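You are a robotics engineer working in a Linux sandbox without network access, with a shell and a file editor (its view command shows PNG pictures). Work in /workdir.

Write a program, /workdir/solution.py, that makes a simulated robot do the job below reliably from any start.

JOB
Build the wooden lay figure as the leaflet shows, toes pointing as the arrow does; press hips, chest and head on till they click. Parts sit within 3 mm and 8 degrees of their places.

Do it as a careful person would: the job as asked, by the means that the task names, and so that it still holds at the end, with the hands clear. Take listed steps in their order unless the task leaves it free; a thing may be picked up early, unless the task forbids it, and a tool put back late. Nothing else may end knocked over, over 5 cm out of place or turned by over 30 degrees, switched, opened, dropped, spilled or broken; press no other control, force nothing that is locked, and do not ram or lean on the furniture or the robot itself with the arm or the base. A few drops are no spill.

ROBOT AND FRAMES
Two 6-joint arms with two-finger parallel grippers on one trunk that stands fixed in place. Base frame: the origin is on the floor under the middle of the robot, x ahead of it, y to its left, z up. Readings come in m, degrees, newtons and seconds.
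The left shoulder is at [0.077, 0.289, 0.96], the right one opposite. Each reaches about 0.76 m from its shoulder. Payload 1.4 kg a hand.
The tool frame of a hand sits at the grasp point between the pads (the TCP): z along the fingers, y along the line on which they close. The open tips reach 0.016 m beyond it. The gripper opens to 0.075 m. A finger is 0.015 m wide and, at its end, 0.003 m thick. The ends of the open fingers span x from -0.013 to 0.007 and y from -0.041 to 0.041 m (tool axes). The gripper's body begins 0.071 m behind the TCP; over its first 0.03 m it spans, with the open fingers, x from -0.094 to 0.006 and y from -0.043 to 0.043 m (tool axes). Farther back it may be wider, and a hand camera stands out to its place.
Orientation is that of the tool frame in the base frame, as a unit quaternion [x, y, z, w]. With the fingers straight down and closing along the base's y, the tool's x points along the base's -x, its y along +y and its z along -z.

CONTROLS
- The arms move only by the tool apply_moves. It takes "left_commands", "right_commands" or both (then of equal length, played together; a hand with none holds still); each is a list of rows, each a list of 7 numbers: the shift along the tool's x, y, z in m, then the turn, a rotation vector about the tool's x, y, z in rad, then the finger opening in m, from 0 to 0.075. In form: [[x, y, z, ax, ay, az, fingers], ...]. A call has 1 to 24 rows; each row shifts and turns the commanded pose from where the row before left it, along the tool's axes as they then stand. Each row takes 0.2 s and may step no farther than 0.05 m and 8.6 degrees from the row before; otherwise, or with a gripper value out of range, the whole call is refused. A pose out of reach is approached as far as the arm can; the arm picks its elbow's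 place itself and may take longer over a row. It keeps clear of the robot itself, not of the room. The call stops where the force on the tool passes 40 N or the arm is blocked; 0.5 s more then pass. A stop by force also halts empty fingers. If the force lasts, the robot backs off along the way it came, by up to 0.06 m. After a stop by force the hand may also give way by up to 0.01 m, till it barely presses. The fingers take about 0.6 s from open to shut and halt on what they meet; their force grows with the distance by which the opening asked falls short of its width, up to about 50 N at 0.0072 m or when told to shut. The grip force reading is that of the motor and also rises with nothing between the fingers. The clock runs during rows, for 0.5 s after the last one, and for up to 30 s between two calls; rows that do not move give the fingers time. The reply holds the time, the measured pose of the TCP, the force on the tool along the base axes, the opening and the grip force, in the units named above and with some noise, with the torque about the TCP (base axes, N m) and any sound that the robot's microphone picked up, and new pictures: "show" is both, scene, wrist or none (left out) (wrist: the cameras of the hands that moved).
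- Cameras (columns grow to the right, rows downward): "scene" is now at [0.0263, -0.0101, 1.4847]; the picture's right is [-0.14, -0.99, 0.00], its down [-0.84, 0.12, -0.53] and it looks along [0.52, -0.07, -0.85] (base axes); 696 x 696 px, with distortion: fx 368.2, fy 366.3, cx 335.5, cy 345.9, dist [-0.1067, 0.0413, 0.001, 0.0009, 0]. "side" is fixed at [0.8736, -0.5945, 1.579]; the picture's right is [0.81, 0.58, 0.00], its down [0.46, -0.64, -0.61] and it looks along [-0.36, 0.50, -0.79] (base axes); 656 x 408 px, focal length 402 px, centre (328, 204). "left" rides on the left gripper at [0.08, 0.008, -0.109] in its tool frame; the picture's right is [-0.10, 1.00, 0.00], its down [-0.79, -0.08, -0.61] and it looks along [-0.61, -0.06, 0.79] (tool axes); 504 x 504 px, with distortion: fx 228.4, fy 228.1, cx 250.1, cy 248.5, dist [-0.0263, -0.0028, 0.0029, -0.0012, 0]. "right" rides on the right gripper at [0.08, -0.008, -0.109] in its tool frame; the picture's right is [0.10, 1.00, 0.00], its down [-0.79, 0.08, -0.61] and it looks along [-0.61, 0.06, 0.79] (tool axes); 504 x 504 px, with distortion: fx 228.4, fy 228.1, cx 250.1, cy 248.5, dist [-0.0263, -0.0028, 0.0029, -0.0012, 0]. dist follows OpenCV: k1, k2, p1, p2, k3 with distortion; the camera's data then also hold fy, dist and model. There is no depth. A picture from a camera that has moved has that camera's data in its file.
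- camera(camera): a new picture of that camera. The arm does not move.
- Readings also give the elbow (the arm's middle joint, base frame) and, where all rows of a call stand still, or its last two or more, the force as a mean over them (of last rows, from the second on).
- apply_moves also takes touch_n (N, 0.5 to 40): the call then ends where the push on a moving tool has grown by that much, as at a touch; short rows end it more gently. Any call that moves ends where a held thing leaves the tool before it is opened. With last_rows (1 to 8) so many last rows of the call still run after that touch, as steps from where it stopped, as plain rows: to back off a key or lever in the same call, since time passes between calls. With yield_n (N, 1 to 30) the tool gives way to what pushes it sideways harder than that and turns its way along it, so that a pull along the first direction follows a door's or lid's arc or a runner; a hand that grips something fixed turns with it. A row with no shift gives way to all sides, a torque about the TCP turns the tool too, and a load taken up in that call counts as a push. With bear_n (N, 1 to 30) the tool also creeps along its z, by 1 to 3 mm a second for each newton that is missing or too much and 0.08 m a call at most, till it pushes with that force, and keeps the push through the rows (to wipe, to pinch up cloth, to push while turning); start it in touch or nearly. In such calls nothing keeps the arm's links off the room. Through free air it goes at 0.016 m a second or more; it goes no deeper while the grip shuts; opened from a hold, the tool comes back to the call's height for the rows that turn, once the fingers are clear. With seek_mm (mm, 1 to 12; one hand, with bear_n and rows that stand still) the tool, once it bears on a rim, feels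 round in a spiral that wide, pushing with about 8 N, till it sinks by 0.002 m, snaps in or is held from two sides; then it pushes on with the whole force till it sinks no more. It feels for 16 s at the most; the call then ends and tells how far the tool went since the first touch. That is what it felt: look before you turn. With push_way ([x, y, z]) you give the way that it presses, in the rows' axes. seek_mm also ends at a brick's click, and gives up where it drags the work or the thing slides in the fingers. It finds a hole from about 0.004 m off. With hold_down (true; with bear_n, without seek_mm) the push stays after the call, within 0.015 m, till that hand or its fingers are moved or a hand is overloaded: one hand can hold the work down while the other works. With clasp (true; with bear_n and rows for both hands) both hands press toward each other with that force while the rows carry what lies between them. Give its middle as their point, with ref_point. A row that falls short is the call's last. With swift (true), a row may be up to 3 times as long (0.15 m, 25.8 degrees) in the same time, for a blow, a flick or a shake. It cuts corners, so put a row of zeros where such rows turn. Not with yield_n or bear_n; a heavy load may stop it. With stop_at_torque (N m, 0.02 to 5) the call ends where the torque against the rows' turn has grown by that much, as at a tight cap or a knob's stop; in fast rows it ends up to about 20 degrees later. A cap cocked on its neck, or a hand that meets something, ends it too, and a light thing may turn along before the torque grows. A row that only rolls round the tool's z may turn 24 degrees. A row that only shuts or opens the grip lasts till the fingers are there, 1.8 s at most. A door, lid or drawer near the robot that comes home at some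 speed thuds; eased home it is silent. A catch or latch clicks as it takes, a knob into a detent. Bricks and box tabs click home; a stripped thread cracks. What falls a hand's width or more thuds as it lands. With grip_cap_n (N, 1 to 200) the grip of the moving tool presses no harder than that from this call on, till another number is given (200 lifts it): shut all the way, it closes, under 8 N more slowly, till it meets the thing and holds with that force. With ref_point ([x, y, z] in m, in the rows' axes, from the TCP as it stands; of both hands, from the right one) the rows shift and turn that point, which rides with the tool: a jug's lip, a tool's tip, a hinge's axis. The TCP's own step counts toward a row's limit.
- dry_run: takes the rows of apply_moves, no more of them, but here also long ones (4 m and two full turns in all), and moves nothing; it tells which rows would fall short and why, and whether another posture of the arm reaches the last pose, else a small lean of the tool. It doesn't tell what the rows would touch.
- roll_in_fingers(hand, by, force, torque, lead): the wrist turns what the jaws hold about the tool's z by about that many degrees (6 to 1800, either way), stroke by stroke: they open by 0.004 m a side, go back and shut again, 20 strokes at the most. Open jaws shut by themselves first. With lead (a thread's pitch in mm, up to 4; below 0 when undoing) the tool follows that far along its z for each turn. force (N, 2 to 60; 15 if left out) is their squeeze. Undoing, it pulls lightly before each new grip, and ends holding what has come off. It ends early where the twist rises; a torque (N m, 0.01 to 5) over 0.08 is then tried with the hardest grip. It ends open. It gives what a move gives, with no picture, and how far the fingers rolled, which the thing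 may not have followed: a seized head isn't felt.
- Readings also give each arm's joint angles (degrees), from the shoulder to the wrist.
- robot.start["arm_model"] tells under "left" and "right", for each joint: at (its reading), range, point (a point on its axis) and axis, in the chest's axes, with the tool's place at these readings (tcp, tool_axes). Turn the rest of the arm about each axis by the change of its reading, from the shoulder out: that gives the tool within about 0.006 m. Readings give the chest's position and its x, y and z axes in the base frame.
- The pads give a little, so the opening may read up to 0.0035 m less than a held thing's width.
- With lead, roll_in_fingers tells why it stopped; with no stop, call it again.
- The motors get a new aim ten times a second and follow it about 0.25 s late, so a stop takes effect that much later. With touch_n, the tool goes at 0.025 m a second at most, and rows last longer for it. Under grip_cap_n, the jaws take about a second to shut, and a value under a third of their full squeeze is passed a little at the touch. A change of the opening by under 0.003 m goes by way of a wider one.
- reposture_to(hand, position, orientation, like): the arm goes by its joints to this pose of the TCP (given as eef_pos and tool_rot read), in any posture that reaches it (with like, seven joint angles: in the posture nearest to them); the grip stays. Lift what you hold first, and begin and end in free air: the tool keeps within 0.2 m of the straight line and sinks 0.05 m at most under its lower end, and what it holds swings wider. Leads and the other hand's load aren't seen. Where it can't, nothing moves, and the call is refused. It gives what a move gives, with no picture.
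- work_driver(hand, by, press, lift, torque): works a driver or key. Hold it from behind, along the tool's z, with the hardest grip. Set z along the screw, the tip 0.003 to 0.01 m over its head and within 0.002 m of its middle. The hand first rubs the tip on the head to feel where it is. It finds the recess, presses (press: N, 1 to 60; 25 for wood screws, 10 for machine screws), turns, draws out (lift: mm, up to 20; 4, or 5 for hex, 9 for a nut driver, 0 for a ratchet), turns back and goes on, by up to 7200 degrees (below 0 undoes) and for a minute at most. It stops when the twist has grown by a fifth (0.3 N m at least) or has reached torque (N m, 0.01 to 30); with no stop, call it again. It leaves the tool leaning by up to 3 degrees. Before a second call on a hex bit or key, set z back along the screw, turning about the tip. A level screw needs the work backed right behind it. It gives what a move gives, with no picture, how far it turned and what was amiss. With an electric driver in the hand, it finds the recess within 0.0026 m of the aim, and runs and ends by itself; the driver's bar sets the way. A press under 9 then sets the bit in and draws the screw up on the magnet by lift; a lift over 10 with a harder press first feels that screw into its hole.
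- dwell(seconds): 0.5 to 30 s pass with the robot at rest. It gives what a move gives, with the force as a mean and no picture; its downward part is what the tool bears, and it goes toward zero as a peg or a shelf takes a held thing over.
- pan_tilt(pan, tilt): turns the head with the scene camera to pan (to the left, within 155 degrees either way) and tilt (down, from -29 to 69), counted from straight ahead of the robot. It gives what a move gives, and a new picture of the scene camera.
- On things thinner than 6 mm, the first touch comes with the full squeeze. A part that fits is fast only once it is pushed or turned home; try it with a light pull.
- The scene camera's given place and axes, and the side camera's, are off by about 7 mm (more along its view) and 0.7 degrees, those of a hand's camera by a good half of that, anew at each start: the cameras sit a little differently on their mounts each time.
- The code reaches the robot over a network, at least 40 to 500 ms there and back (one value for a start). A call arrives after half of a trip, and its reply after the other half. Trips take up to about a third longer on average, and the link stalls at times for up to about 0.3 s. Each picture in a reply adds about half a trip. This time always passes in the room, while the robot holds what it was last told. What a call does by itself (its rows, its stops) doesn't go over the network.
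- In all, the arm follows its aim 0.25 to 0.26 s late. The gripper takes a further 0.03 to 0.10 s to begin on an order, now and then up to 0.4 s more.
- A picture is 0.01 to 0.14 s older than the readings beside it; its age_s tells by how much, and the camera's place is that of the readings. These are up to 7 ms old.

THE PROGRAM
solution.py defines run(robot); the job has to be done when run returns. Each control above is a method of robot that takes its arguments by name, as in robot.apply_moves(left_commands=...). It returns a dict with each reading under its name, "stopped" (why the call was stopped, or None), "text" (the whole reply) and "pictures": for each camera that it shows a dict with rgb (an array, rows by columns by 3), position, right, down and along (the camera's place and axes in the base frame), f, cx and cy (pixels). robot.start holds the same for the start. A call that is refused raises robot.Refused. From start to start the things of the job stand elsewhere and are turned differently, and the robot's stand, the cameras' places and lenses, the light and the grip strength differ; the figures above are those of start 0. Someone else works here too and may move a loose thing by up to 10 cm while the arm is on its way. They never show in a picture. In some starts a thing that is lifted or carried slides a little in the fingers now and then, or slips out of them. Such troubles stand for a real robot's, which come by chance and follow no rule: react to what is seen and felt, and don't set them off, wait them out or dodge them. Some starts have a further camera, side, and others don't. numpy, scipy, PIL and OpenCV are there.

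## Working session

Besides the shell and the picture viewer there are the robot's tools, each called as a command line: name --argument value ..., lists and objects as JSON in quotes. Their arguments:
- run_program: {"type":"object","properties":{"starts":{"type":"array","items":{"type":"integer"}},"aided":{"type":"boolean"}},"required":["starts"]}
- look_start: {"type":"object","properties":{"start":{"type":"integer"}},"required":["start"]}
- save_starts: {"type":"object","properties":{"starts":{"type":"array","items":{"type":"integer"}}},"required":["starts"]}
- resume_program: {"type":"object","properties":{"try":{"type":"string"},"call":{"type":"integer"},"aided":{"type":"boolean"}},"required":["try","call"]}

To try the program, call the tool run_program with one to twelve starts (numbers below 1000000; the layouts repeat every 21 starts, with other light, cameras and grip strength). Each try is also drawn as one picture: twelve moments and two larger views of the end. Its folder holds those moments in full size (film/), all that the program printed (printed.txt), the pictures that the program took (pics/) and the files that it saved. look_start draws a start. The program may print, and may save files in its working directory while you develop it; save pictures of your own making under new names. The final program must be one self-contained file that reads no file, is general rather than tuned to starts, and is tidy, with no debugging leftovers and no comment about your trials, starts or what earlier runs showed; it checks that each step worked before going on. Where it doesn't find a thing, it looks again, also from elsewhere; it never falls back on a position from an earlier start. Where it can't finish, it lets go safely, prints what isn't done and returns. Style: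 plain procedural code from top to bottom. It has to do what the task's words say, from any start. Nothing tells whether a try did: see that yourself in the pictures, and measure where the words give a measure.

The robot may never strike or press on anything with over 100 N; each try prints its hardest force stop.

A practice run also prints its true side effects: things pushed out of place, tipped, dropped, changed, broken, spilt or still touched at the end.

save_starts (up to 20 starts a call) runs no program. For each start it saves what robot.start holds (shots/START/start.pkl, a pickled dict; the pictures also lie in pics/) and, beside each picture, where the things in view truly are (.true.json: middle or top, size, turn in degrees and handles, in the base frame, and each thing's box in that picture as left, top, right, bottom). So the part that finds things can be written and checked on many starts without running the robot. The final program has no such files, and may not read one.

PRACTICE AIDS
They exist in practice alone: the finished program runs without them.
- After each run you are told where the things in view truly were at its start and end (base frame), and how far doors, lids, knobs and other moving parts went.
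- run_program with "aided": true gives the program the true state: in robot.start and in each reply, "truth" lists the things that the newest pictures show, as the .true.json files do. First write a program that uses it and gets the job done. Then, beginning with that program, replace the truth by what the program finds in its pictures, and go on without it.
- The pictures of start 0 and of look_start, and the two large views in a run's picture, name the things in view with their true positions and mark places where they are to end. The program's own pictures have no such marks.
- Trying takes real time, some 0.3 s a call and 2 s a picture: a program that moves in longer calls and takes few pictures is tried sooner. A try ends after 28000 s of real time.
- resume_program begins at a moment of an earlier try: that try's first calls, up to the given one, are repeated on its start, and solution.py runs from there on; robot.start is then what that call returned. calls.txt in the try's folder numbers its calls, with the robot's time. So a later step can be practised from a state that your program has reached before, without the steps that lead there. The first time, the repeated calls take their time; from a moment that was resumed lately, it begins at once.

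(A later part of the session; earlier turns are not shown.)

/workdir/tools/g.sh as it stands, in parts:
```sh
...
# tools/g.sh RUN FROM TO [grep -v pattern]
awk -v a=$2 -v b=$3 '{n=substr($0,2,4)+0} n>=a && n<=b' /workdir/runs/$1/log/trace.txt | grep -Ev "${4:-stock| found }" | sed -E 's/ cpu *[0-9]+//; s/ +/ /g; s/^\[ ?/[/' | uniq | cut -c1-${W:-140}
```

```bash
cd /workdir; cat src/70_plan.py src/75_survey.py
```

```text
# ---------------------------------------------------------------------------------------------------- planning grips

PADS = np.array([(0, 0, 7), (1, 0, 10), (2, 0, 12.5)]) * MM
TILTS = np.r_[np.arange(-180, 180, 15), 8, 22, 38, 49, 52, 55, 57.5, 62] * DEG
SPARE, APPROACH, HOVER, ENGAGED = .02, .055, .025, .012
SNUG = np.array([0, 0, 0, 2 * MM])
REGRIP_COST, MAKESHIFT_COST = 5, 10


def leaflet_steps():
    """The seats in the leaflet's order, each fixed to its base. length is how far the rod or pin stands out beyond it."""
    rigid = new_thing('seat').at

    def step(kind, base, seat, length, press=False):
        return Record(kind=kind, parent=next(t for t in world.things if t.kind == base), T=seat, at=rigid, length=length,
                      press=press, thing=None, presses=0, good=False, mends=0, failures=[])
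    legs = [step(kind, 'stand', rod @ shift(0, 0, z), LEG_ROD_LENGTH - z)
            for kind, z in (('foot', 0), ('shin', .013), ('knee', .0622), ('thigh', .0762)) for rod in LEG_RODS]
    trunk = [step('hips', 'stand', shift(0, 0, .150), .013, True), step('waist', 'hips', shift(0, 0, .030), .026),
             step('chest', 'hips', shift(0, 0, .0437), .0123, True), step('head', 'chest', shift(0, 0, .0533), .011, True)]
    arms = [step(kind, 'chest', rod @ shift(0, 0, z), ARM_ROD_LENGTH - z)
            for kind, z in (('upper arm', .009), ('forearm', .051), ('hand', .086)) for rod in ARM_RODS]
    return legs + trunk + arms


def alike(shape):
    """The turns that leave a shape as it is."""
    turns = turn(Z, np.linspace(0, 2 * np.pi, shape.ways or 24, endpoint=False))
    return np.r_[turns, turns @ shift(0, 0, shape.height) @ turn(X, np.pi)] if shape.flips else turns


def grips_of(thing):
    """For each place to grip a thing: tool poses in its frame, by symmetry and by tilt, and their costs."""
    grips, shape = [], thing.shape
    for i, (point, azimuths, width) in enumerate([*shape.grips, *shape.makeshifts]):
        azimuths = azimuths or (range(0, 360 // shape.ways, 15) if shape.ways else [0])
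        azimuth, tilt, pad = grid(np.array(azimuths) * DEG, TILTS, range(len(PADS))).T
        holds = alike(shape)[:, None] @ shift(np.array(point) * MM) @ aimed(azimuth, tilt) @ shift(-PADS[pad.astype(int)])
        grips.append(Record(index=i, width=width * MM, opening=width * MM + SPARE, holds=holds, cost=.5 * pad ** 2,
                            makeshift=i >= len(shape.grips)))
    return grips


def worst_costs(hand, stations, opening, spheres):
    """The highest cost, by strain and tightness, met at a series of stations, each an array of tool poses.
    It is infinite where one is out of reach or touches something."""
    postures = np.zeros((len(stations),) + stations[0].shape[:-2] + (6,))
    strains, tightness = np.zeros((2,) + postures.shape[1:-1])
    for q, tools in zip(postures, stations):
        ok = np.isfinite(strains)
        q[ok] = solve(hand, tools[ok])
        strains[ok] = np.maximum(strains[ok], strain(hand, q[ok]))
    for q in postures:
        ok = np.isfinite(strains + tightness)
        if ok.any():
            gap = clearance(hand, q[ok], opening, spheres)
            tightness[ok] = np.maximum(tightness[ok], np.where(gap > LEAST_GAP, 2 * np.exp((LEAST_GAP - gap) / .005), np.inf))
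    return strains + tightness


def pick_costs(hand, thing, T, tools, opening, ignore=()):
    """The costs of taking up, or of putting down, a thing that rests at T with these tool poses."""
    spheres = np.vstack([room_spheres([thing, *ignore]), moved(T, thing.shape.spheres) - [0, 0, 0, LEAST_GAP]])
    tools = T @ tools
    stations = [tools, tools @ shift(0, 0, -APPROACH), tools @ shift(0, 0, -APPROACH / 2), shift(UP * .03) @ tools]
    return worst_costs(hand, stations, opening, spheres)


def thread_costs(hand, thing, step, tools, width):
    """The costs of threading a thing held with these tool poses, and how far above its seat it has to be let go."""
    seat, spheres, opening = pose(step), room_spheres([thing]) - SNUG, width + SPARE / 2
    engaged = 0 if step.press else max(step.length - (ENGAGED if step.parent.kind != 'chest' else thing.shape.height / 2), 0)
    heights = np.linspace(step.length + HOVER, engaged, 4)
    cost = worst_costs(hand, [seat @ shift(0, 0, z) @ tools for z in heights], opening, spheres)
    drop, going = np.full(cost.shape, engaged, float), np.isfinite(cost)
    for z in np.array([100, 80, 60, 45, 35, 25, 15, 8, 2]) * MM:
        if z < engaged and step.parent.kind != 'chest':
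            going[going] = worst_costs(hand, [seat @ shift(0, 0, z) @ tools[going]], opening, spheres) < cost[going] + 2
            drop[going] = z
    ok = np.isfinite(cost)
    freed = seat @ shift(drop[ok, None] * UP) @ tools[ok]
    cost[ok] = np.maximum(cost[ok], worst_costs(hand, [freed @ shift(0, 0, -z) for z in (.02, .04)], opening, spheres))
    lean = np.arccos(np.clip(-(seat @ tools)[..., Z, Z], -1, 1))
    cost += shunned(step, hand, tools) + step.press * (lean / (25 * DEG)) ** 2
    return cost + drop / .02 * (step.parent.kind != 'chest'), drop


def free_rests(thing, orientations, count):
    """Poses for a thing on the mat with room round them, spread over where the hands work best."""
    spots = grid(np.arange(.32, .62, .02), np.arange(-.4, .41, .02), [MAT_TOP])
    radius = norm(thing.shape.points - thing.shape.middle).max() + .008
    spheres = np.vstack([room_spheres([thing]), moved(pose(world.mat), chain((.09, 0, 0), (.09, .4, 0), .04, .02))])
    room = (norm(spots[:, None, :2] - spheres[:, :2]) - spheres[:, 3]).min(1) - radius
    wishes = [(.43, -.17), (.43, .17), (.44, -.3), (.44, .3), (.54, -.12), (.54, .12)][:count]
    cost = np.where(on_mat(spots, -min(radius, .04) - .025) & (room > .008), .3 * np.exp(-room / .025), np.inf)
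    rests = [shift(spots[(cost + norm(spots[:, :2] - wish)).argmin()]) @ T for wish in wishes if np.isfinite(cost.min())
             for T in orientations]
    return [rest for rest in rests if sphere_gap(moved(rest, thing.shape.spheres), spheres) > .01]


def best_move(ways, takes, puts):
    """The cheapest of the hands and grips, given the costs of taking and of putting for each of them."""
    best = Record(cost=np.inf)
    for (hand, grip), take, put in zip(ways, takes, puts):
        cost = take.min(0) + put + grip.cost
        k = cost.argmin()
        if cost[k] < best.cost:
            best = Record(cost=cost[k], hand=hand, width=grip.width, opening=grip.opening,
                          hold=grip.holds[take[:, k].argmin(), k], rest=None)
    return best


def plan_move(thing, put_costs, rests=None):
    """How to take a thing to its goal, if need be by way of a rest from which it can be gripped better.
    With no put_costs, how to take it to any of the rests."""
    ways = [(hand, grip) for grip in grips_of(thing) for hand in HANDS]
    takes = [pick_costs(hand, thing, pose(thing), g.holds, g.opening) + shunned(thing, hand, g.holds) for hand, g in ways]
    puts = put_costs and [put_costs(hand, g) for hand, g in ways]
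    best = best_move(ways, takes, puts) if puts else Record(cost=np.inf)
    direct = best.cost
    if direct < REGRIP_COST + 3 or not any(np.isfinite(take).any() for take in takes):
        return best
    for rest in rests or free_rests(thing, resting_poses(thing.shape, 1 if upright(pose(thing)) else 8), 4):
        there = [pick_costs(hand, thing, rest, g.holds, g.opening) for hand, g in ways]
        first = best_move(ways, takes, [cost.min(0) for cost in there])
        second = best_move(ways, there, puts).cost if puts else first.cost
        first.cost = (first.cost + second) / 2 if second < direct - 3 else np.inf
        first.cost += REGRIP_COST + 3 * (1 - rest[Z, Z])
        if first.cost < best.cost:
            best, first.rest = first, rest
    return best


def shunned(thing, hand, tools):
    """A cost for tool poses like those that have failed on this thing or seat."""
    cost = np.zeros(tools.shape[:-2])
    for failed_hand, failed in thing.failures:
        cost += 5 * (failed_hand == hand) * np.exp(-norm((pose(thing) @ tools - failed)[..., :3, Z]) / .4)
    return cost


def plan_step(steps):
    """The best next move for the open steps of one kind; with two alike, the other is kept in mind."""
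    things = [t for t in world.things if t.kind == steps[0].kind and t.state == 'loose']
    known = {}

    def put_costs(j, hand, grip):
        if (j, hand, grip.index) not in known:
            known[j, hand, grip.index] = thread_costs(hand, things[0], steps[j], grip.holds, grip.width)[0].min(0)
        return known[j, hand, grip.index] + MAKESHIFT_COST * grip.makeshift
    moves = [[plan_move(t, partial(put_costs, j)) for j in range(len(steps))] for t in things]
    costs = np.minimum([[move.cost for move in row] for row in moves], 100)
    pairs = costs[::-1, ::-1] if costs.shape == (2, 2) else 0
    i, j = np.unravel_index((1.01 * costs + pairs).argmin(), costs.shape)
    return things[i], steps[j], moves[i][j]


def plan_drag(thing):
    """How to pull a thing toward where the hands work best, with the shut fingertips on its top.
    Returns the hand, the tool's pose in the thing's frame and the pull."""
    T, others = pose(thing), room_spheres([thing])
    points = apply(T, thing.shape.points)
    top = points[points[:, Z] > points[:, Z].max() - MM].mean(0)
    azimuth, tilt, roll = grid(np.arange(0, 360, 10), np.arange(0, 71, 2.5), [-60, -30, 0, 30, 60]).T * DEG
    tools, corners = aimed(azimuth, tilt) @ turn(Z, roll), FINGERTIP[[0, 2]]
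    tools = shift(top) @ tools @ shift(-corners[apply(tools, corners)[..., Z].argmin(1)])
    wish = heading(np.array([.45, .25 * np.sign(top[Y])]) - top[:2])
    for off in np.array([0, 30, -30, 60, -60, 90, -90]) * DEG:
        pull = turn(Z, wish + off)[:3, X] * .04
        lane = moved(shift(np.outer([.5, 1], pull)) @ T, thing.shape.spheres)
        if sphere_gap(lane, others).min() > .003 and level(top + 1.5 * pull) <= level(top):
            stations = [shift(step) @ tools for step in (0 * UP, pull / 2, pull, UP * .02, pull + UP * .02)]
            costs = np.array([worst_costs(hand, stations, 0, others) + abs(roll) + tilt for hand in HANDS])
            if np.isfinite(costs.min()):
                i, k = np.unravel_index(costs.argmin(), costs.shape)
                return HANDS[i], inverse(T) @ tools[k], pull
    raise Setback(f'no hand gets to the {thing.kind}')


# ---------------------------------------------------------------------------------------------------- looking round

SURVEY = {'right': [(-.12, -.36, -35, 55), (.08, -.3, 10, 40), (.05, -.12, 40, 50), (-.14, -.14, -20, 70), (-.1, .05, 20, 45)],
          'left': [(-.12, .36, 35, 55), (-.03, .25, -35, 45), (-.16, .12, 20, 70), (-.03, -.02, -10, 40), (-.14, -.14, -25, 50)]}


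def look_down(hand, target, swing, dip, distance):
    """A view of a place on the table from about this side, this steeply and this far; none if the arm has no way."""
    wish = aimed(heading(target - SHOULDER[hand]) + swing * DEG, (90 - dip) * DEG)[:3, Z]
    go_home(OTHER[hand])
    spheres, hiders = np.vstack([room_spheres(), arm_at(OTHER[hand], HOME[OTHER[hand]], WIDEST)]), present_spheres()
    try:
        travel(hand, viewpoint(hand, target[None], lambda d, r: 5 * norm(d - wish) + 12 * abs(r - distance), spheres,
                               hiders=hiders[norm(hiders[:, :2] - target[:2]) > .03] * [1, 1, 1, distance < .2]), WIDEST)
    except NoWay:
        return []
    return look(hand)


def look_round():
    """Views from both hands that cover the mat; they differ a little from time to time."""
    return [view for hand in HANDS for x, y, swing, dip in SURVEY[hand]
            for view in look_down(hand, apply(pose(world.mat), np.array([x, y, 0])), swing + world.random.normal() * 8, dip, .3)]


def look_closely(place):
    """Two near views of a place on the table."""
    for hand in sorted(HANDS, key=lambda h: -SIDE[h] * place[Y]):
        views = [view for swing, dip in ((25, 70), (-30, 42)) for view in look_down(hand, place, swing * SIDE[hand], dip, .15)]
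        if views:
            break
    return views


def fit_in_turn(views, sources, rounds):
    """Fits views that were taken one after the other, with the arms moving in between."""
    for view in views:
        for hand in HANDS:
            age_play(hand, np.ones(6))
        fit_outlines([view], sources, rounds)
    for hand in HANDS:
        age_play(hand, np.full(6, 3))
    for view in views:
        place_camera(view)


def identify(views):
    """Finds the lost things in the views. What leaves doubt is looked at closely and judged once more."""
    seen = []
    for last in False, False, False, True:
        sought = lost()
        if not sought:
            break
        last_places = np.array([pose(t)[:3, 3] for t in sought])
        strays = sorted(recognise(views, sought), key=lambda place: norm(last_places - place).min())[:2 * len(lost())]
        doubted = [t for t in sought if t.state != 'lost' and t.doubted]
        places = [apply(pose(t), t.shape.middle) for t in doubted] + strays
        places = [place for place in places if all(norm(place - other) > .025 for other in seen)]
        if last or not places:
            break
        for place in sorted(places, key=lambda place: place[Y]):
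            views = views + look_closely(place)
            seen.append(place)
        for thing in doubted:
            thing.state = 'lost'
    for thing in present():
        thing.doubted = False


def survey():
    """Finds the mat and the parts, and with them the errors of the arms and cameras."""
    for thing in world.things:
        thing.state = 'lost'
    go_home(*HANDS)
    note(world.robot.pan_tilt(pan=-5, tilt=55))
    scene, = look('scene')
    T, _ = find_mat([scene], on_plane(.6, 0, 0), np.arange(-70, 71, 3) * DEG, .35, .01)
    anchor(world.mat, 'fixed', None, T, spread([15, 15, 0], [0, 0, 2]))
    views = [scene] + look_round()
    balance(views)
    views = [classify(view) for view in views]
    for things, doubt, rounds in ([world.stand], 8, 8), (world.things, 3, 5):
        recognise(views[:len(things)], things)
        for thing in present():
            loosen(thing, spread([doubt, doubt, 0], 0))
        world.P[:len(ROBOT_DOUBT), :len(ROBOT_DOUBT)] += np.diag((ROBOT_DOUBT / 3) ** 2)
        loosen(world.mat, spread([5, 5, 0], [0, 0, .5]))
        fit_in_turn(views, (fingertips, mat_edges, features), rounds)
        for thing in world.things:
            thing.state = 'lost'
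    identify(views)
    world.surveyed = True


def take_stock(thorough):
    """Checks with the scene camera that the loose things are where they should be, and looks for those that are not."""
    go_home(*HANDS)
    scene, = look('scene')
    fit_outlines([scene], (features,))
    unsure = [step for step in world.steps if step.thing and step.thing.doubted]
    for thing in present():
        shown, share = support(thing, [scene])
        trace_low(thing, shown, share)
        if thing.doubted and thing.state != 'held' and thing is not world.stand or thing.state == 'loose' and shown > 7 and share < .3:
            thing.state = 'lost'
    if lost() and not thorough:
        identify([scene])
    if lost() or thorough:
        views = [scene] + look_round()
        for thing in [t for t in present() if thorough and t.state == 'loose' and t is not world.stand]:
            thing.state = 'lost'
        identify(views)
    for step in unsure:
        if step.thing.state == 'lost':
            step.thing.state, step.thing.doubted = 'mounted', False
        else:
            step.thing, step.mends = None, 0
    if lost():
        raise Setback(f'the {lost()[0].kind} cannot be found')


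def contrast(view, piece, pixels):
    """How much more of the piece's wood lies just inside these outline points than just outside."""
    image = view.material[piece.material]
    return sum(sample(image, pixels - d * piece.normals) - sample(image, pixels + d * piece.normals) for d in (1.5, 3)) / 2


def wooden_pieces(views, thing):
    return [(view, f) for view in views for f in features(view) if f.thing is thing and f.material in (LIGHT, DARK, SOMBRE)]


def find_turn(views, thing):
    """Turns a mounted thing's estimate about its rod to where its outline best matches the wood in the views."""
    poses, scores = thing.T @ turn(Z, np.arange(0, 360 // thing.shape.ways, 10) * DEG), []
    for thing.T in poses:
        contrasts = np.concatenate([np.zeros(20)] + [contrast(v, f, f.pixels) for v, f in wooden_pieces(views, thing)])
        scores.append(contrasts.mean())
    trace('  turn', np.array(scores))
    thing.T = poses[np.argmax(scores)]


def hunt(views, thing, sigma):
    """Moves a thing's estimate, by about sigma at most, to where its outline best matches the wood in the views."""
    axes, pivot = pose(thing.parent)[:3, :3], shift(thing.shape.middle)
    for scale in 1, .6, .3, .15:
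        steps = world.random.normal(size=(500, 6)) * sigma * scale * np.linspace(0, 1.5, 500)[:, None]
        middle, score = (pose(thing) @ pivot)[:3, 3], -np.square(steps / (sigma + 1e-9)).sum(1) * 20
        for view, f in wooden_pieces(views, thing):
            points = f.points + (steps[:, None, :3] + np.cross(steps[:, None, 3:], (f.points - middle) @ axes)) @ axes.T
            score += contrast(view, f, project(view, points.reshape(-1, 3))[0].reshape(len(steps), -1, 2)).sum(1)
        thing.T = nudged(thing.T @ pivot, steps[score.argmax()]) @ inverse(pivot)


def refit(views, *doubts):
    """Fits the views, allowing each (thing, sigma) to have moved that much or, if need be, much more.
    Returns the things that cannot be fitted; the estimate then stays as it was."""
    def saved():
        return world.x.copy(), world.P.copy(), [thing.T for thing, _ in doubts]

    def restore(state):
        world.x, world.P = state[0].copy(), state[1].copy()
        for (thing, _), T in zip(doubts, state[2]):
            thing.T = T
        for view in views:
            place_camera(view)

    before, tries, wide = saved(), [], [False] * len(doubts)
    for _ in range(2):
        restore(before)
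        for (thing, sigma), search in zip(doubts, wide):
            spins = thing.state == 'mounted' and thing.shape.ways and not thing.parent.press
            if search:
                find_turn(views, thing) if spins else hunt(views, thing, 10 * sigma)
            loosen(thing, sigma * (2 if spins else 5) ** search, apply(thing.T, thing.shape.middle * (not spins)))
        fit_outlines(views)
        shown, shares = np.array([support(thing, views) for thing, _ in doubts]).T
        shares[shown < 8] = 1
        tries.append((shares.sum() - .1 * sum(wide), shares, saved()))
        wide = shares < .8
        if not wide.any():
            break
    _, shares, state = max(tries, key=lambda t: t[0])
    misfits = [thing for (thing, _), share in zip(doubts, shares) if share < .55]
    restore(before if misfits else state)
    return misfits


def confirm(views, *doubts):
    for thing in refit(views, *doubts):
        thing.doubted = thing.state != 'mounted'
        raise Setback(f'the {thing.kind} is not where it should be')
```

```bash
cd /workdir; cat src/80_act.py
```

```text
# ---------------------------------------------------------------------------------------------------- handling

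ON_TABLE, IN_FINGERS = spread([.7, .7, 0], [0, 0, .7]), spread([.3, .15, .3], [.4, .8, .4])
WEIGHTS, GRIP_FORCES, LIGHT_GRIP = {'stand': 5.5}, {'stand': 200, 'hips': 25, 'chest': 25, 'head': 20}, 10
PRESS_FORCES = {'hips': 9, 'chest': 9, 'head': 16}
PRESS_SPOTS = {'hips': ((.013, .030), (WIDEST, .004)), 'chest': ((.013, .0533), (.036, .051)), 'head': ((0, .046),)}
HOPS = [(0, 0), (0, 0), (1.8, 0), (-1.8, 0)], [(0, 0), (0, 1.6), (0, -1.6), (3, 0), (-3, 0)]


def on_rod(thing):
    """How much a mounted thing may shift and turn between two looks."""
    return spread([.1, .1, 1], [.2, .2, 2 * (thing.shape.ways > 0)])


def grasp_of(thing):
    """The pose of the tool that holds a thing, in the thing's frame."""
    return inverse(pose(thing)) @ pose(thing.parent)


def grip(thing, move, force, *doubts):
    """Closes the fingers on a thing, looking at it twice on the way."""
    hand = move.hand
    thing.failures.append((hand, pose(thing) @ move.hold))
    travel(hand, solve(hand, back(pose(thing) @ move.hold, APPROACH)), move.opening)
    if abs(world.grip[hand] - move.opening) > MM:
        set_fingers(hand, move.opening)
    confirm(look(hand), *doubts)
    for distance in .025, .012:
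        glide(hand, back(pose(thing) @ move.hold, distance), learn=.8, pace=1.3)
    refit(look(hand), *doubts)
    for _ in range(4):
        miss = glide(hand, pose(thing) @ move.hold, learn=.7)
        trace('  miss', miss * 1e3)
        if norm(miss * [.5, 1, .7]) < 1.2 * MM:
            break
    if norm(miss) > .004:
        world.sag[hand] = USUAL_SAG
        raise Setback(f'the fingers do not get to the {thing.kind}')
    set_fingers(hand, move.width + .003)
    set_fingers(hand, 0, grip_cap_n=force)
    if not max(move.width - .006, .0015) < world.opening[hand] < move.width + .004:
        thing.doubted = thing.state == 'loose'
        raise Setback(f'the fingers did not shut on the {thing.kind}')
    miss = shift((inverse(pose(hand)) @ pose(thing) @ move.hold)[:3, 3] * [1, 0, 1])
    anchor(thing, 'held', hand, pose(hand) @ miss @ inverse(move.hold), spread([1, .6, 1], 3), PADS[0])
    thing.width = move.width


def pick(thing, move):
    hand = move.hand
    go_home(OTHER[hand])
    grip(thing, move, GRIP_FORCES.get(thing.kind, LIGHT_GRIP), (thing, ON_TABLE))
    world.push[hand] = UP * WEIGHTS.get(thing.kind, 0)
    glide(hand, shift(UP * .03) @ pose(hand), pace=1.5)
    refit(look(hand), (thing, IN_FINGERS))
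    thing.failures.pop()


def put_down(thing, rest):
    hand, turns, opening = thing.parent, alike(thing.shape), thing.width + SPARE
    goal = rest @ turns[pick_costs(hand, thing, rest, turns @ grasp_of(thing), opening).argmin()]
    travel(hand, solve(hand, shift(UP * .03) @ goal @ grasp_of(thing)))
    refit(look(hand), (thing, IN_FINGERS))
    glide(hand, shift(UP * .007) @ goal @ grasp_of(thing), learn=.9)
    world.push[hand] = np.zeros(3)
    glide(hand, shift(UP * -.002) @ goal @ grasp_of(thing))
    set_fingers(hand, opening)
    set_loose(thing, shift((pose(thing) - goal)[:3, 3] * [1, 1, 0]) @ goal, 2, 4)
    glide(hand, back(pose(hand), APPROACH), pace=2)
    confirm(look(hand), (thing, ON_TABLE))


def set_aside(thing):
    """Puts a held thing down on a free spot: upright if the hand can, else lying, else just as it is held."""
    shape, grasp = thing.shape, grasp_of(thing)
    as_held = laid_down(shape, aimed(np.array([-.5, .5]), np.full(2, 25 * DEG)) @ inverse(grasp))
    for orientations in resting_poses(shape, 8), as_held, shift(UP * .012) @ as_held:
        rests = free_rests(thing, orientations, 6)
        costs = [pick_costs(thing.parent, thing, rest, alike(shape) @ grasp, thing.width + SPARE).min() + 5 * (not upright(rest))
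                 for rest in rests]
        if np.isfinite(min(costs, default=np.inf)):
            return put_down(thing, rests[np.argmin(costs)])
    raise Setback(f'there is no place to put the {thing.kind} down')


def drag(thing):
    hand, tool, pull = plan_drag(thing)
    go_home(OTHER[hand])
    travel(hand, solve(hand, shift(UP * .02) @ pose(thing) @ tool), .002)
    set_fingers(hand, .002)
    confirm(look(hand), (thing, ON_TABLE))
    for height in .008, .004:
        glide(hand, shift(UP * height) @ pose(thing) @ tool, learn=.8)
    thing.doubted = True
    for step in 0 * pull, pull:
        glide(hand, shift(step) @ pose(thing) @ tool, push=-UP * .7, pace=.7)
    set_loose(thing, shift(pull) @ pose(thing), 5, 10)
    glide(hand, shift(UP * .02) @ pose(thing) @ tool)
    take_stock(thorough=False)


def make_room(thing):
    """For a thing that no grip takes to its place: moves it or a neighbour aside, or drags it into reach."""
    gaps = [(norm(pose(t)[:2, 3] - pose(thing)[:2, 3]), t.at, t) for t in world.things[1:] if t.state == 'loose']
    near = [t for gap, _, t in sorted(gaps) if gap < .17]
    in_reach = any(np.isfinite(pick_costs(hand, thing, pose(thing), g.holds, g.opening, near)).any()
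                   for g in grips_of(thing) for hand in HANDS)
    for other in [t for t in near if in_reach and t.removals < 2]:
        move = plan_move(other, None)
        if np.isfinite(move.cost):
            other.removals += 1
            pick(other, move)
            return put_down(other, move.rest)
    thing.removals += 1
    if thing.removals > 8:
        raise Setback(f'no grip takes the {thing.kind} to its place')
    drag(thing)


# ---------------------------------------------------------------------------------------------------- threading

def tool_at(thing, step, height):
    """The tool pose that holds the thing this far above its seat."""
    return pose(step) @ shift(0, 0, height) @ thing.turned @ grasp_of(thing)


def mouth(thing, step):
    """Where the mouth of the held thing's bore is, counted from its seat."""
    return (inverse(pose(step)) @ pose(thing) @ inverse(thing.turned))[:3, 3]


def watch(thing, step, way, afresh):
    """Sets the free hand where its camera sees the rod's tip from the side, clear of the other arm's way;
    afresh: from another side than now."""
    hand, watcher = thing.parent, OTHER[thing.parent]
    tip, row = pose(step) @ shift(0, 0, step.length), pose(world.stand)[:3, X]
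    F = true_frames(hand, solve(hand, tool_at(thing, step, step.length)))
    across = unit(np.cross(tip[:3, Z], tip[:3, 3] - apply(F[-1], LENS[hand])))
    now = unit(tip[:3, 3] - apply(pose(watcher), LENS[watcher]))

    def preference(directions, distances):
        in_line, stale = np.exp(-(directions @ np.cross(UP, row) / .3) ** 4), np.exp(-(norm(directions - now) / .35) ** 2)
        return 12 * distances - 6 * abs(directions @ across) + 2 * abs(directions[:, Z] + .3) + 5 * in_line + 5 * afresh * stale
    spheres = np.vstack([room_spheres(), arm_at(hand, way, thing.width)])
    screens = [(F[-1], piece) for piece in hand_pieces(hand, thing.width)] + [(F[i], piece) for i, piece in ARM_PIECES]
    travel(watcher, viewpoint(watcher, apply(tip, grid([0], [0], [-.011, -.003])), preference, spheres, screens), WIDEST)


def lower(thing, step, height, stride):
    """Leads the thing down its rod to this height, stride by stride. Returns whether it followed."""
    start = mouth(thing, step)[Z]
    for goal in np.linspace(start, height, int((start - height) / stride) + 2)[1:] if start > height + MM else ():
        glide(thing.parent, tool_at(thing, step, goal))
        trace('  lower', np.r_[goal, mouth(thing, step)] * 1e3, world.reply[thing.parent + '_contact_force'])
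        if mouth(thing, step)[Z] > goal + max(.003, .3 * stride):
            return False
    return True


def lift_off(thing, step):
    """Lifts the held thing along its rod till it is clear of the tip."""
    rise = max(step.length + HOVER - mouth(thing, step)[Z], 0)
    glide(thing.parent, shift(pose(step)[:3, Z] * rise) @ pose(thing.parent))


def enter(thing, step, hop):
    """Brings the bore over the rod, or by hop beside where the rod seems to be, and down. Returns whether it went on."""
    hand, tip = thing.parent, step.length
    thing.turned[:2, 3] += hop[:2]
    confirm(look(*HANDS), (thing, IN_FINGERS), *figure_doubts())
    for height in .017, .009:
        glide(hand, tool_at(thing, step, tip + height), learn=.8)
    confirm(look(*HANDS), (thing, IN_FINGERS), *figure_doubts())
    for _ in range(4):
        glide(hand, tool_at(thing, step, tip + .0035), learn=.6)
        trace('  aim', mouth(thing, step) * 1e3 - [0, 0, tip * 1e3], hop * 1e3)
        if norm(mouth(thing, step)[:2]) < .8 * MM:
            break
    if norm(mouth(thing, step)[:2]) < .002:
        lower(thing, step, max(tip - .009, .002), .006)
        confirm(look(*HANDS), (thing, IN_FINGERS), *figure_doubts())
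        where = mouth(thing, step)
        trace('mouth', where * 1e3 - [0, 0, tip * 1e3])
        if where[Z] < tip - (.0025 if step.press else .004) and norm((where + hop / 2)[:2]) < .0015 + norm(hop) / 2:
            return True
    lift_off(thing, step)
    thing.turned[:2, 3] -= hop[:2]
    return False


def push_on(thing, step):
    """Pushes a tight-fitting part far enough on to stand by itself."""
    for force in 1.5, 3, 4.5:
        if mouth(thing, step)[Z] > .003:
            glide(thing.parent, tool_at(thing, step, mouth(thing, step)[Z] - MM), push=-UP * force)
            trace('  push', force, mouth(thing, step) * 1e3)
    relax(thing.parent)


def snap_seats():
    """The filled seats whose parts have to click."""
    return [step for step in world.steps if step.press and step.thing]


def open_joints():
    """How many of them are not fast, going by the sounds heard."""
    return len(snap_seats()) - world.sounds.count('snap') + world.sounds.count('pop')


def likeliest_open():
    """The seat whose joint needs a press, if any: after a pop the hips, which are the weakest; else the newest."""
    if open_joints() <= 0:
        for step in snap_seats():
            step.presses = 2
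    elif world.sounds.count('pop') > world.pops:
        snap_seats()[0].presses = -1
    world.pops = world.sounds.count('pop')
    return min(snap_seats(), key=lambda step: step.presses) if open_joints() > 0 else None


def figure_doubts():
    """How much the figure may have moved between two looks; a trunk with an open joint can sway."""
    sway = spread([.1, .1, .3], [2, .5, .5]) if open_joints() > 0 else spread(.02, .05)
    return [(world.stand, ON_TABLE)] + [(s.thing, sway) for s in snap_seats()]


def bear_down(hand, touch, most_force, most_depth):
    """Pushes down from a pose, harder and harder, till something is heard. The figure gives way sideways,
    so the tool is steered back over it before the force is raised."""
    sounds, force, aside = len(world.sounds), 0, np.zeros(3)
    for _ in range(2 * most_force + 6):
        depth = max((touch - pose(hand))[Z, 3], 0)
        if len(world.sounds) > sounds or depth > most_depth or force > most_force:
            break
        glide(hand, shift(aside - UP * (depth + MM / 2)) @ touch, push=-UP * force)
        drift = (pose(hand) - touch)[:3, 3] * [1, 1, 0]
        trace('press', force, (pose(hand) - touch)[:3, 3] * 1e3, aside * 1e3, world.reply[hand + '_contact_force'])
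        aside -= .6 * drift
        force += norm(drift) < .0025
    relax(hand)


def press(step):
    """Presses a part down till its joint clicks: with the fingertips astride its pin or neck or, where they
    have no room, with its sides between the fingers."""
    kind, spheres, thing = step.kind, room_spheres() - SNUG, step.thing
    azimuth, tilt = grid(np.array(range(0, 360, 15) if kind == 'head' else (90, 270)) * DEG, np.arange(10, 86, 5) * DEG).T
    for opening, top in PRESS_SPOTS[kind]:
        clamps = opening == WIDEST
        tools = shift(UP * top) @ aimed(azimuth, tilt) @ shift(-FINGERTIP[0] * [1, 0, 1 - clamps / 2])
        stations = [back(pose(thing) @ shift(UP * .004) @ tools, z) for z in (0, .02, .04)]
        costs = np.array([worst_costs(h, stations, opening, spheres) + 6 * tilt ** 2 + shunned(thing, h, tools)
                          + 3 * norm((pose(h) - stations[2])[:, :3, 3]) for h in HANDS])
        if np.isfinite(costs.min()):
            break
    else:
        raise Setback(f'no hand can press on the {kind}')
    i, k = np.unravel_index(costs.argmin(), costs.shape)
    hand, tool = HANDS[i], tools[k]
    trace('press with', hand, np.array([opening, azimuth[k] / DEG, tilt[k] / DEG, costs.min()]))
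    step.presses += 1
    go_home(OTHER[hand])
    travel(hand, solve(hand, stations[2][k]), opening)
    set_fingers(hand, opening)
    for distance in .015, 0:
        confirm(look(hand), *figure_doubts())
        glide(hand, back(pose(thing) @ shift(UP * .004) @ tool, distance), learn=.8)
    if clamps:
        set_fingers(hand, 0, grip_cap_n=15)
    snaps, touch = world.sounds.count('snap'), pose(hand) if clamps else pose(thing) @ tool
    bear_down(hand, touch, PRESS_FORCES[kind], .005 + max(seat_error(step)[0], 0))
    set_fingers(hand, opening) if clamps else glide(hand, shift(UP * .005) @ touch)
    glide(hand, back(pose(hand), .04), pace=1.5)
    if world.sounds.count('snap') > snaps:
        anchor(thing, 'mounted', step, pose(step), spread(.2, .5))
        step.presses = 2
    else:
        thing.failures.append((hand, touch))
    refit(look(hand), *figure_doubts())


def release(thing, step):
    """Lets go of a thing that is on its rod and draws the hand back."""
    hand, height = thing.parent, max(mouth(thing, step)[Z], 0) * (thing.kind == 'head')
    set_fingers(hand, thing.width + SPARE / 2)
    mount(thing, step, height)
    loosen(world.stand, spread([3, 3, 0], [0, 0, 3]) * (step.parent is world.stand))
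    glide(hand, back(pose(hand), .04), pace=1.5)


def seat(thing, step, height):
    """Takes a thing that is on its rod down to this height, lets go and sees whether it sits right."""
    push_on(thing, step) if step.press else lower(thing, step, height, .01 if step.parent.kind == 'chest' else .03)
    release(thing, step)
    views = look(*HANDS)
    step.good = not refit(views, (thing, on_rod(thing)), *figure_doubts()) and support(thing, views)[0] > 14 \
        and sits_right(step) and thing.kind != 'hand'


def seat_error(step):
    """How far a mounted thing sits above its seat, and how far it is turned on it."""
    T = inverse(pose(step)) @ pose(step.thing)
    return T[Z, 3], heading(T[:2, X]) * (step.thing.shape.ways > 0)


def sits_right(step):
    """Once the trunk is on, a part is let be unless it is near the limit, as a new grip may shake the figure apart."""
    height, turned = seat_error(step)
    trace('seated', step.kind, np.array([height * 1e3, turned / DEG]))
    return step.press or abs(height) < 2.5 * MM and abs(turned) < (6.5 if snap_seats() else 4) * DEG


def thread(thing, step):
    hand, turns = thing.parent, alike(thing.shape)
    costs, drops = thread_costs(hand, thing, step, turns @ grasp_of(thing), thing.width)
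    if not np.isfinite(costs.min()):
        raise Setback(f'the {thing.kind} is held too awkwardly')
    thing.turned, drop = turns[costs.argmin()], drops[costs.argmin()]
    last = tool_at(thing, step, drop)
    way = solve(hand, np.array([tool_at(thing, step, step.length + HOVER), last, last @ shift(0, 0, -.04)]))
    step.failures.append((hand, last))
    travel(hand, way[0])
    side = unit((thing.turned @ grasp_of(thing))[:3, Y] * [1, 1, 0])
    for hops in HOPS:
        watch(thing, step, way, hops is not HOPS[0])
        thing.step = step
        if any(enter(thing, step, (np.cross(side, UP) * ahead + side * aside) * MM) for ahead, aside in hops):
            seat(thing, step, drop)
            step.failures.pop()
            return
    raise Setback(f'the {thing.kind} did not find its rod')


def inspect(step):
    """Looks closely at a mounted thing, with one camera from the side and one from as far along its rod as may be."""
    thing, stand, axis = step.thing, world.stand, pose(step)[:3, Z]
    probes, hiders = apply(pose(thing), thing.shape.middle)[None], present_spheres([thing])
    near = 'left' if axis[Y] + probes[0, Y] > 0 else 'right'
    go_home(*HANDS)
    for hand, steep in (near, thing.shape.ways > 0), (OTHER[near], False):
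        spheres = np.vstack([room_spheres(), arm_at(OTHER[hand], true_joints(OTHER[hand]), WIDEST)])
        travel(hand, viewpoint(hand, probes, lambda d, r: 25 * r + 5 * abs(np.arccos(-d @ axis) - (0 if steep else 1.3)),
                               spheres, hiders=hiders[hiders[:, 3] > .004]), WIDEST)
    misfits = refit(look(*HANDS), (thing, 2 * on_rod(thing)), (stand, ON_TABLE))
    if misfits:
        thing.doubted = misfits[0] is thing and not step.press
        raise Setback(f'the {misfits[0].kind} is not where it should be')
    step.good = sits_right(step)


def mend(step):
    """Grips a mounted thing once more, to turn it straight or to press it home."""
    thing, best = step.thing, Record(cost=np.inf)
    spheres = np.vstack([room_spheres([thing]), moved(pose(thing), thing.shape.spheres) - SNUG]) - SNUG
    for hand, g in [(hand, g) for g in grips_of(thing) for hand in HANDS]:
        holds, opening = g.holds.reshape(-1, 4, 4), g.width + SPARE * .6
        now = pose(thing) @ holds
        stations = [now, pose(step) @ holds] + [now @ shift(0, 0, -z) for z in (APPROACH / 2, APPROACH)]
        cost = worst_costs(hand, stations, opening, spheres) + shunned(thing, hand, holds) + np.tile(g.cost, len(g.holds))
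        cost += MAKESHIFT_COST * g.makeshift
        if cost.min() < best.cost:
            best = Record(cost=cost.min(), hand=hand, width=g.width, opening=opening, hold=holds[cost.argmin()], rest=None)
    if not np.isfinite(best.cost):
        raise Setback(f'the mounted {thing.kind} cannot be gripped')
    go_home(OTHER[best.hand])
    grip(thing, best, 4, (thing, on_rod(thing)), (world.stand, ON_TABLE))
    thing.turned, thing.step = np.eye(4), step
    thing.turned = shift(mouth(thing, step) * [1, 1, 0])
    glide(best.hand, tool_at(thing, step, mouth(thing, step)[Z]), pace=.6)
    seat(thing, step, 0)


def withdraw(hand):
    """Takes a hand clear of what it was working on. A part that is well on its rod is left there."""
    thing = held(hand)
    if thing and thing.step:
        step, where = thing.step, mouth(thing, thing.step)
        if norm(where[:2]) < .002 and where[Z] < step.length - min(ENGAGED, step.length / 2):
            release(thing, step)
        else:
            lift_off(thing, step)
            thing.step = None
    elif not thing:
        if not world.grip[hand]:
            set_fingers(hand, world.opening[hand] + .015)
        q = solve(hand, np.array([pose(hand), back(pose(hand), .04)]))
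        now, then = clearance(hand, q, world.opening[hand], room_spheres()) if np.isfinite(strain(hand, q[1])) else (1, 1)
        if now < min(then, TRAVEL_GAP / 2):
            glide(hand, back(pose(hand), .04), pace=1.5)
```

```bash
cd /workdir; cat src/90_run.py; cat dev/hooks.py dev/snap.py
```

```text
# ---------------------------------------------------------------------------------------------------- the job

MOST_STALLS = 7


def place_stand():
    """Sets the stand where both arms reach it well, with one rod toward each of them."""
    stand, T = world.stand, pose(world.stand)
    spots = np.r_[[T[:3, 3]], grid(np.arange(.38, .58, .01), np.arange(-.15, .151, .01), [MAT_TOP])]
    spheres = room_spheres([stand])
    room = (norm(spots[:, None, :2] - spheres[:, :2]) - spheres[:, 3]).min(1) - .062
    cost = .1 * np.exp(-room / .02) + norm(spots[:, :2] - [.42, 0])
    cost[1:][~on_mat(spots[1:], -.068) | (room[1:] < .008)] = np.inf
    if cost[0] > cost.min() + .03 or abs(T[X, X]) > .35:
        move = plan_move(stand, None, [shift(spots[cost.argmin()]) @ turn(Z, yaw * DEG) for yaw in (-90, 90)])
        if not np.isfinite(move.cost):
            raise Setback('no grip moves the stand')
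        trace('stand to', move.rest[:3, 3], cost.min(), move.cost)
        pick(stand, move)
        put_down(stand, move.rest)


def add_part(steps):
    """Makes one move toward filling one of these seats."""
    thing, step, move = plan_step(steps)
    if not np.isfinite(move.cost):
        return make_room(thing)
    pick(thing, move)
    if move.rest is None:
        thread(thing, step)
    else:
        put_down(thing, move.rest)


def build():
    """Goes on with the leaflet from wherever the figure stands. The feet are looked at once more at the end."""
    if not any(step.thing for step in world.steps):
        place_stand()
    for _ in range(150):
        empty = [step for step in world.steps if not step.thing]
        unsure = [step for step in world.steps if step.thing and not step.good and step.mends < 3]
        joint = likeliest_open()
        if joint:
            if joint.presses > 5:
                return
            press(joint)
        elif unsure:
            unsure[0].mends += 1
            inspect(unsure[0])
            if not unsure[0].good and unsure[0].mends < 3:
                mend(unsure[0])
        elif empty:
            add_part([step for step in empty if step.kind == empty[0].kind])
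        elif not world.reviewed:
            world.reviewed = True
            for step in world.steps[:2]:
                step.good, step.mends = False, 0
        else:
            return


def clear_away():
    """Puts down what the hands hold and takes them out of the way."""
    for hand in HANDS:
        withdraw(hand)
    go_home(*HANDS)
    for hand in HANDS:
        if held(hand):
            set_aside(held(hand))
            go_home(hand)


def set_up(robot):
    world.robot, world.joints, world.opening, world.random = robot, {}, {}, np.random.default_rng(0)
    world.sag, world.sounds, world.pops = {h: USUAL_SAG for h in HANDS}, [], 0
    world.surveyed = world.reviewed = False
    start_estimate()
    note(robot.start)
    world.aim, world.sent, world.grip, world.push = {}, {}, {h: WIDEST for h in HANDS}, {h: np.zeros(3) for h in HANDS}
    world.tint = {camera: np.ones(3) for camera in MOUNTS}
    world.mount = {h: inverse(read_pose(robot.start, h)) @ camera_pose(robot.start['pictures'][h]) for h in HANDS}
    world.steps = leaflet_steps()
    for hand in HANDS:
        take_command(hand)


def recover(thorough):
    """Frees the hands and finds out where everything is now."""
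    for hand in HANDS:
        withdraw(hand)
    if not world.surveyed:
        survey()
    take_stock(thorough)
    for hand in HANDS:
        take_command(hand)
    clear_away()


def work():
    """Builds the figure, and starts again from what it finds after each setback, as long as it gets on."""
    stalls = 0
    while stalls < MOST_STALLS:
        done = sum(step.thing is not None for step in world.steps)
        try:
            recover(thorough=stalls % 3 == 2)
            return build()
        except (Setback, world.robot.Refused, ValueError) as setback:
            print('Setback:', setback)
            trace('CAUGHT', setback)
            stalls = 0 if sum(step.thing is not None for step in world.steps) > done else stalls + 1


def run(robot):
    set_up(robot)
    work()
    for _ in range(3):
        try:
            clear_away()
            break
        except (Setback, robot.Refused) as setback:
            print('Setback:', setback)
    faults = [f'a {s.kind} is not on' if not s.thing else f'a {s.kind} may not sit right' for s in world.steps if not s.good]
    faults += ['a joint of the trunk has not clicked'] * (open_joints() > 0)
    print('Not done: ' + '; '.join(faults) if faults else 'The figure is built.')


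# ==== development hooks (not part of the final program) ====
import pickle as _pk, time as _tm, os as _os, sys as _sys, traceback as _tb
cv2.setNumThreads(1)
np.set_printoptions(precision=2, suppress=True, linewidth=220, legacy='1.25')
_D = Record(n=0, depth=0, save=True, t0=_tm.time(), snap=0, out=_sys.stdout)
def trace(*a):
    print(f"[{_D.n:4d} {getattr(world, 'reply', {}).get('time', 0):6.0f}s cpu{_tm.process_time():4.0f}]" + '  ' * _D.depth, *a, flush=True, file=_D.out)
def trace_low(thing, shown, share):
    if share < .6: trace('  stock', thing.kind, shown, round(share, 2))
class _Timeout(BaseException): pass
class _Logged:
    def __init__(s, robot):
        s.robot, s.start, s.Refused = robot, robot.start, robot.Refused; _os.makedirs('log', exist_ok=True); s.keep('start', {}, robot.start)
    def keep(s, name, kw, r):
        if not _D.save: return
        e = {k: v for k, v in r.items() if k != 'pictures'}
        e['pictures'] = {c: dict(p, rgb=cv2.imencode('.png', np.ascontiguousarray(p['rgb'], np.uint8))[1]) for c, p in (r.get('pictures') or {}).items() if c != 'side'}
        _pk.dump((name, kw, e), open(f'log/{_D.n:04d}.pkl', 'wb'))
    def __getattr__(s, name):
        def call(**kw):
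            if _tm.time() - _D.t0 > 4500: raise _Timeout()
            r = getattr(s.robot, name)(**kw); _D.n += 1; s.keep(name, kw, r)
            snd = [l for l in r.get('text', '').split('\n') if 'sound' in l or 'heard' in l]
            if snd or r.get('stopped'): trace('   ', snd, r.get('stopped'))
            return r
        return call
def _snapshot(name, args):
    if _D.save:
        _pk.dump(({k: v for k, v in vars(world).items() if k not in ('robot', 'reply')}, args), open(f'log/{_D.n:04d}_{name}.snap', 'wb'))
def _say(a):
    if hasattr(a, 'kind') and hasattr(a, 'state'): return f'{a.kind}@{np.round(pose(a)[:3, 3], 3).tolist()}' + (f' lean{np.degrees(np.arccos(np.clip(pose(a)[2, 2], -1, 1))):.0f}')
    if hasattr(a, 'hold'): return f"{a.hand} cost {a.cost:.1f} tilt {np.degrees(np.arccos(np.clip(-a.hold[2, 2], -1, 1))):.0f}" + (' REST' if a.rest is not None else '')
    if hasattr(a, 'length'): return f'{a.kind} seat {np.round(pose(a)[:3, 3], 3).tolist()}'
    return a if isinstance(a, str) else ''
def _wrap(name):
    f = globals()[name]
    def g(*a, **k):
        trace(name, *[_say(x) for x in a]) if name != 'add_part' else None; _snapshot(name, a); _D.depth += 1
        try: return f(*a, **k)
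        except Setback as e: trace('SETBACK', e); raise
        except ValueError: _tb.print_exc(file=_D.out); raise
        finally: _D.depth -= 1
    globals()[name] = g
for _n in ('survey', 'place_stand', 'add_part', 'pick', 'put_down', 'thread', 'recover', 'take_stock', 'set_aside', 'mend', 'inspect', 'seat', 'press', 'drag', 'make_room'):
    if _n in globals(): _wrap(_n)
def _draw(v, k=1.5):
    im = cv2.resize((255 * (v.rgb[..., ::-1] / 255.) ** .7).astype(np.uint8), None, fx=k, fy=k, interpolation=cv2.INTER_CUBIC)
    for f in features(v) + fingertips(v):
        for p in np.round(((f.pixels + .5) * k - .5) * 16).astype(np.int32): cv2.circle(im, (int(p[0]), int(p[1])), 9, (0, 255, 0) if f.material is not None else (255, 0, 255), -1, cv2.LINE_AA, 4)
    return im[::-1, ::-1] if v.camera != 'scene' else im
_refit = refit
def refit(views, *doubts, **k):
    try: return _refit(views, *doubts, **k)
    finally:
        trace('  fit', '+'.join(v.camera[0] for v in views), *[f'{t.kind} {support(t, views)[0]:.0f}/{support(t, views)[1]:.2f}' for t, _ in doubts], *[f'open {world.opening[h] * 1e3:.1f}' for h in HANDS if held(h)])
        for v in views:
            place_camera(v); cv2.imwrite(f'log/{_D.n:04d}_{v.camera}.jpg', _draw(v))
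_survey = survey
def survey():
    _survey(); trace(*[_say(t) if t.state != 'lost' else t.kind + ' LOST' for t in world.things])
    for h in HANDS: trace(h, world.x[six(OFFSETS[h])] / DEG, world.x[six(TOOLS[h])][:3] * 1e3)
_run = run
def run(robot):
    if _D.save: _os.makedirs('log', exist_ok=True); _D.out = open('log/trace.txt', 'w')
    try: _run(_Logged(robot))
    except (Exception, _Timeout) as e: _tb.print_exc(file=_D.out); print('EXC', repr(e)[:150])
    import resource; trace('end; real', round(_tm.time() - _D.t0), 'MB', resource.getrusage(resource.RUSAGE_SELF).ru_maxrss // 1024)
import sys,glob,pickle,os; sys.path.insert(0,'/workdir/dev')
import full; from full import *
full._D.save=False
def snap(run,n):
    f=[f for f in sorted(glob.glob(f'/workdir/runs/{run}/log/*.snap'),key=lambda f:(os.path.basename(f)[:4],os.path.getmtime(f))) if int(os.path.basename(f)[:4])<=n][-1]
    w,args=pickle.load(open(f,'rb')); vars(world).update(w)
    for t in world.things: t.shape=SHAPES[t.kind]
    return args
def call(run,n):
    name,kw,e=pickle.load(open(f'/workdir/runs/{run}/log/{n:04d}.pkl','rb'))
    for p in e['pictures'].values(): p['rgb']=cv2.imdecode(p['rgb'],1)
    return name,kw,e
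def at(run,n):
    e=call(run,n)[2]
    for h in HANDS: world.joints[h]=joints_for(h,read_pose(e,h)); world.opening[h]=e[h+'_opening']
    return e
def gaps(hand,limit=.012):
    T=pose(hand); out=[]
    for name,piece in zip('f1 f2 f3 f1 f2 f3 body wrist cam bracket'.split(),hand_pieces(hand,world.opening[hand])):
        for t in present():
            s=moved(inverse(T)@pose(t),t.shape.spheres); g=(outside(piece,s[:,:3])-s[:,3]).min()
            if g<limit: out.append(f'{name}-{t.kind} {g*1e3:.1f}')
    return out
if __name__=='__main__':
    run,hand,a,b=sys.argv[1],sys.argv[2],int(sys.argv[3]),int(sys.argv[4]); snap(run,a)
    for n in range(a,b+1): at(run,n); print(n,gaps(hand))
```

```bash
cd /workdir; for s in 8 10 11 12 13 14 16 17 18 19; do echo "== $s"; grep -E "CAUGHT|end;|stand to" runs/028_start$s/log/trace.txt | sed -E 's/ cpu *[0-9]+//; s/ +/ /g; s/CAUGHT //' | cut -c1-90 | head -24; done
```

```text
== 8
[ 48 107s] stand to [0.57 0.06 0.74] 0.19378318456395222 5.614463603195987
[ 121 268s] the left arm cannot reach
[ 296 689s] the fingers do not get to the knee
[ 622 1421s] the left arm cannot reach
[ 648 1476s] no hand can press on the chest
[ 652 1484s] no hand can press on the chest
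[ 689 1560s] no hand can press on the chest
[ 881 2000s] the left arm cannot reach
[ 933 2125s] the left arm cannot reach
[1394 3151s] end; real 4501 MB 258
== 10
[ 48 124s] stand to [0.42 0. 0.74] 0.013976314309919885 5.606306766008966
[ 295 765s] the fingers do not get to the knee
[ 749 1913s] the left arm has no free way
[ 808 2089s] the chest is not where it should be
[ 915 2383s] end; real 3054 MB 257
== 11
[ 48 120s] stand to [0.42 0. 0.74] 0.06451145039628431 5.758493762121559
[ 382 970s] the waist is not where it should be
[ 557 1371s] the right arm has no free way
[ 569 1409s] the left arm has no free way
[ 590 1465s] the left arm has no free way
[ 756 1898s] the left arm has no free way
[ 804 2055s] end; real 2261 MB 259
== 12
[ 47 118s] stand to [0.42 0. 0.74] 0.009162362560352954 5.661829187963474
[ 159 415s] the foot is not where it should be
[ 701 1817s] the right arm has no free way
[ 723 1890s] the right arm has no free way
[ 745 1957s] the right arm has no free way
[ 778 2051s] the hand is not where it should be
[ 814 2140s] the hand cannot be found
[ 853 2243s] the hand cannot be found
[ 894 2354s] the hand cannot be found
[ 933 2458s] the hand cannot be found
[ 934 2465s] end; real 2641 MB 265
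== 13
[ 348 758s] the knee did not find its rod
[ 491 1084s] the waist is not where it should be
[ 944 2056s] the right arm has no free way
[1039 2332s] end; real 3322 MB 246
== 14
[ 48 111s] stand to [ 0.41 -0.03 0.74] 0.057510224987954287 5.600141958849834
[ 859 1950s] the left arm cannot reach
[ 878 1999s] the right arm has no free way
[ 882 2014s] the right arm has no free way
[ 907 2075s] the right arm has no free way
[ 910 2087s] the right arm has no free way
[ 913 2102s] the right arm has no free way
[ 938 2168s] the right arm has no free way
[ 941 2182s] the right arm has no free way
[ 950 2228s] end; real 3054 MB 261
== 16
[ 44 110s] stand to [0.42 0. 0.74] 0.02079428012728901 5.651267880509541
[ 140 368s] the mounted foot cannot be gripped
[ 247 669s] the left arm did not arrive
[ 289 788s] the left arm did not arrive
[ 298 810s] the left arm did not arrive
[ 366 1013s] the left arm did not arrive
[ 389 1081s] no grip takes the foot to its place
[ 400 1107s] the left arm did not arrive
[ 404 1115s] no grip takes the foot to its place
[ 404 1115s] end; real 1156 MB 245
== 17
[ 52 128s] stand to [0.47 0.01 0.74] 0.09811061904915752 5.576268354253586
[ 79 206s] the fingers do not get to the foot
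[ 682 1760s] the right arm cannot reach
[ 682 1760s] the right arm cannot reach
[ 682 1760s] the right arm cannot reach
[ 682 1760s] the right arm cannot reach
[ 682 1760s] the right arm cannot reach
[ 682 1760s] the right arm cannot reach
[ 682 1760s] the right arm cannot reach
[ 682 1760s] the right arm cannot reach
[ 682 1760s] end; real 2139 MB 276
== 18
[ 48 113s] stand to [0.49 0.04 0.74] 0.10966593716818687 5.692593694431924
[ 311 736s] the shin did not find its rod
[ 892 2167s] the hand is held too awkwardly
[ 914 2219s] the hand is held too awkwardly
[ 936 2271s] the hand is held too awkwardly
[ 969 2348s] the hand is not where it should be
[1001 2426s] the hand cannot be found
[1050 2545s] the hand cannot be found
[1086 2632s] the hand cannot be found
[1131 2744s] the hand cannot be found
[1132 2749s] end; real 2960 MB 262
== 19
[ 48 116s] stand to [0.54 0.04 0.74] 0.14342635596179962 5.965583479996475
[ 417 1050s] the right arm cannot reach
[ 478 1196s] the head is held too awkwardly
[ 500 1249s] the head is held too awkwardly
[ 522 1300s] the head is held too awkwardly
[ 563 1395s] the head is not where it should be
[ 612 1498s] the head cannot be found
[ 671 1629s] the head cannot be found
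[ 728 1765s] the head cannot be found
[ 790 1905s] the head cannot be found
[ 791 1910s] end; real 1919 MB 313
```

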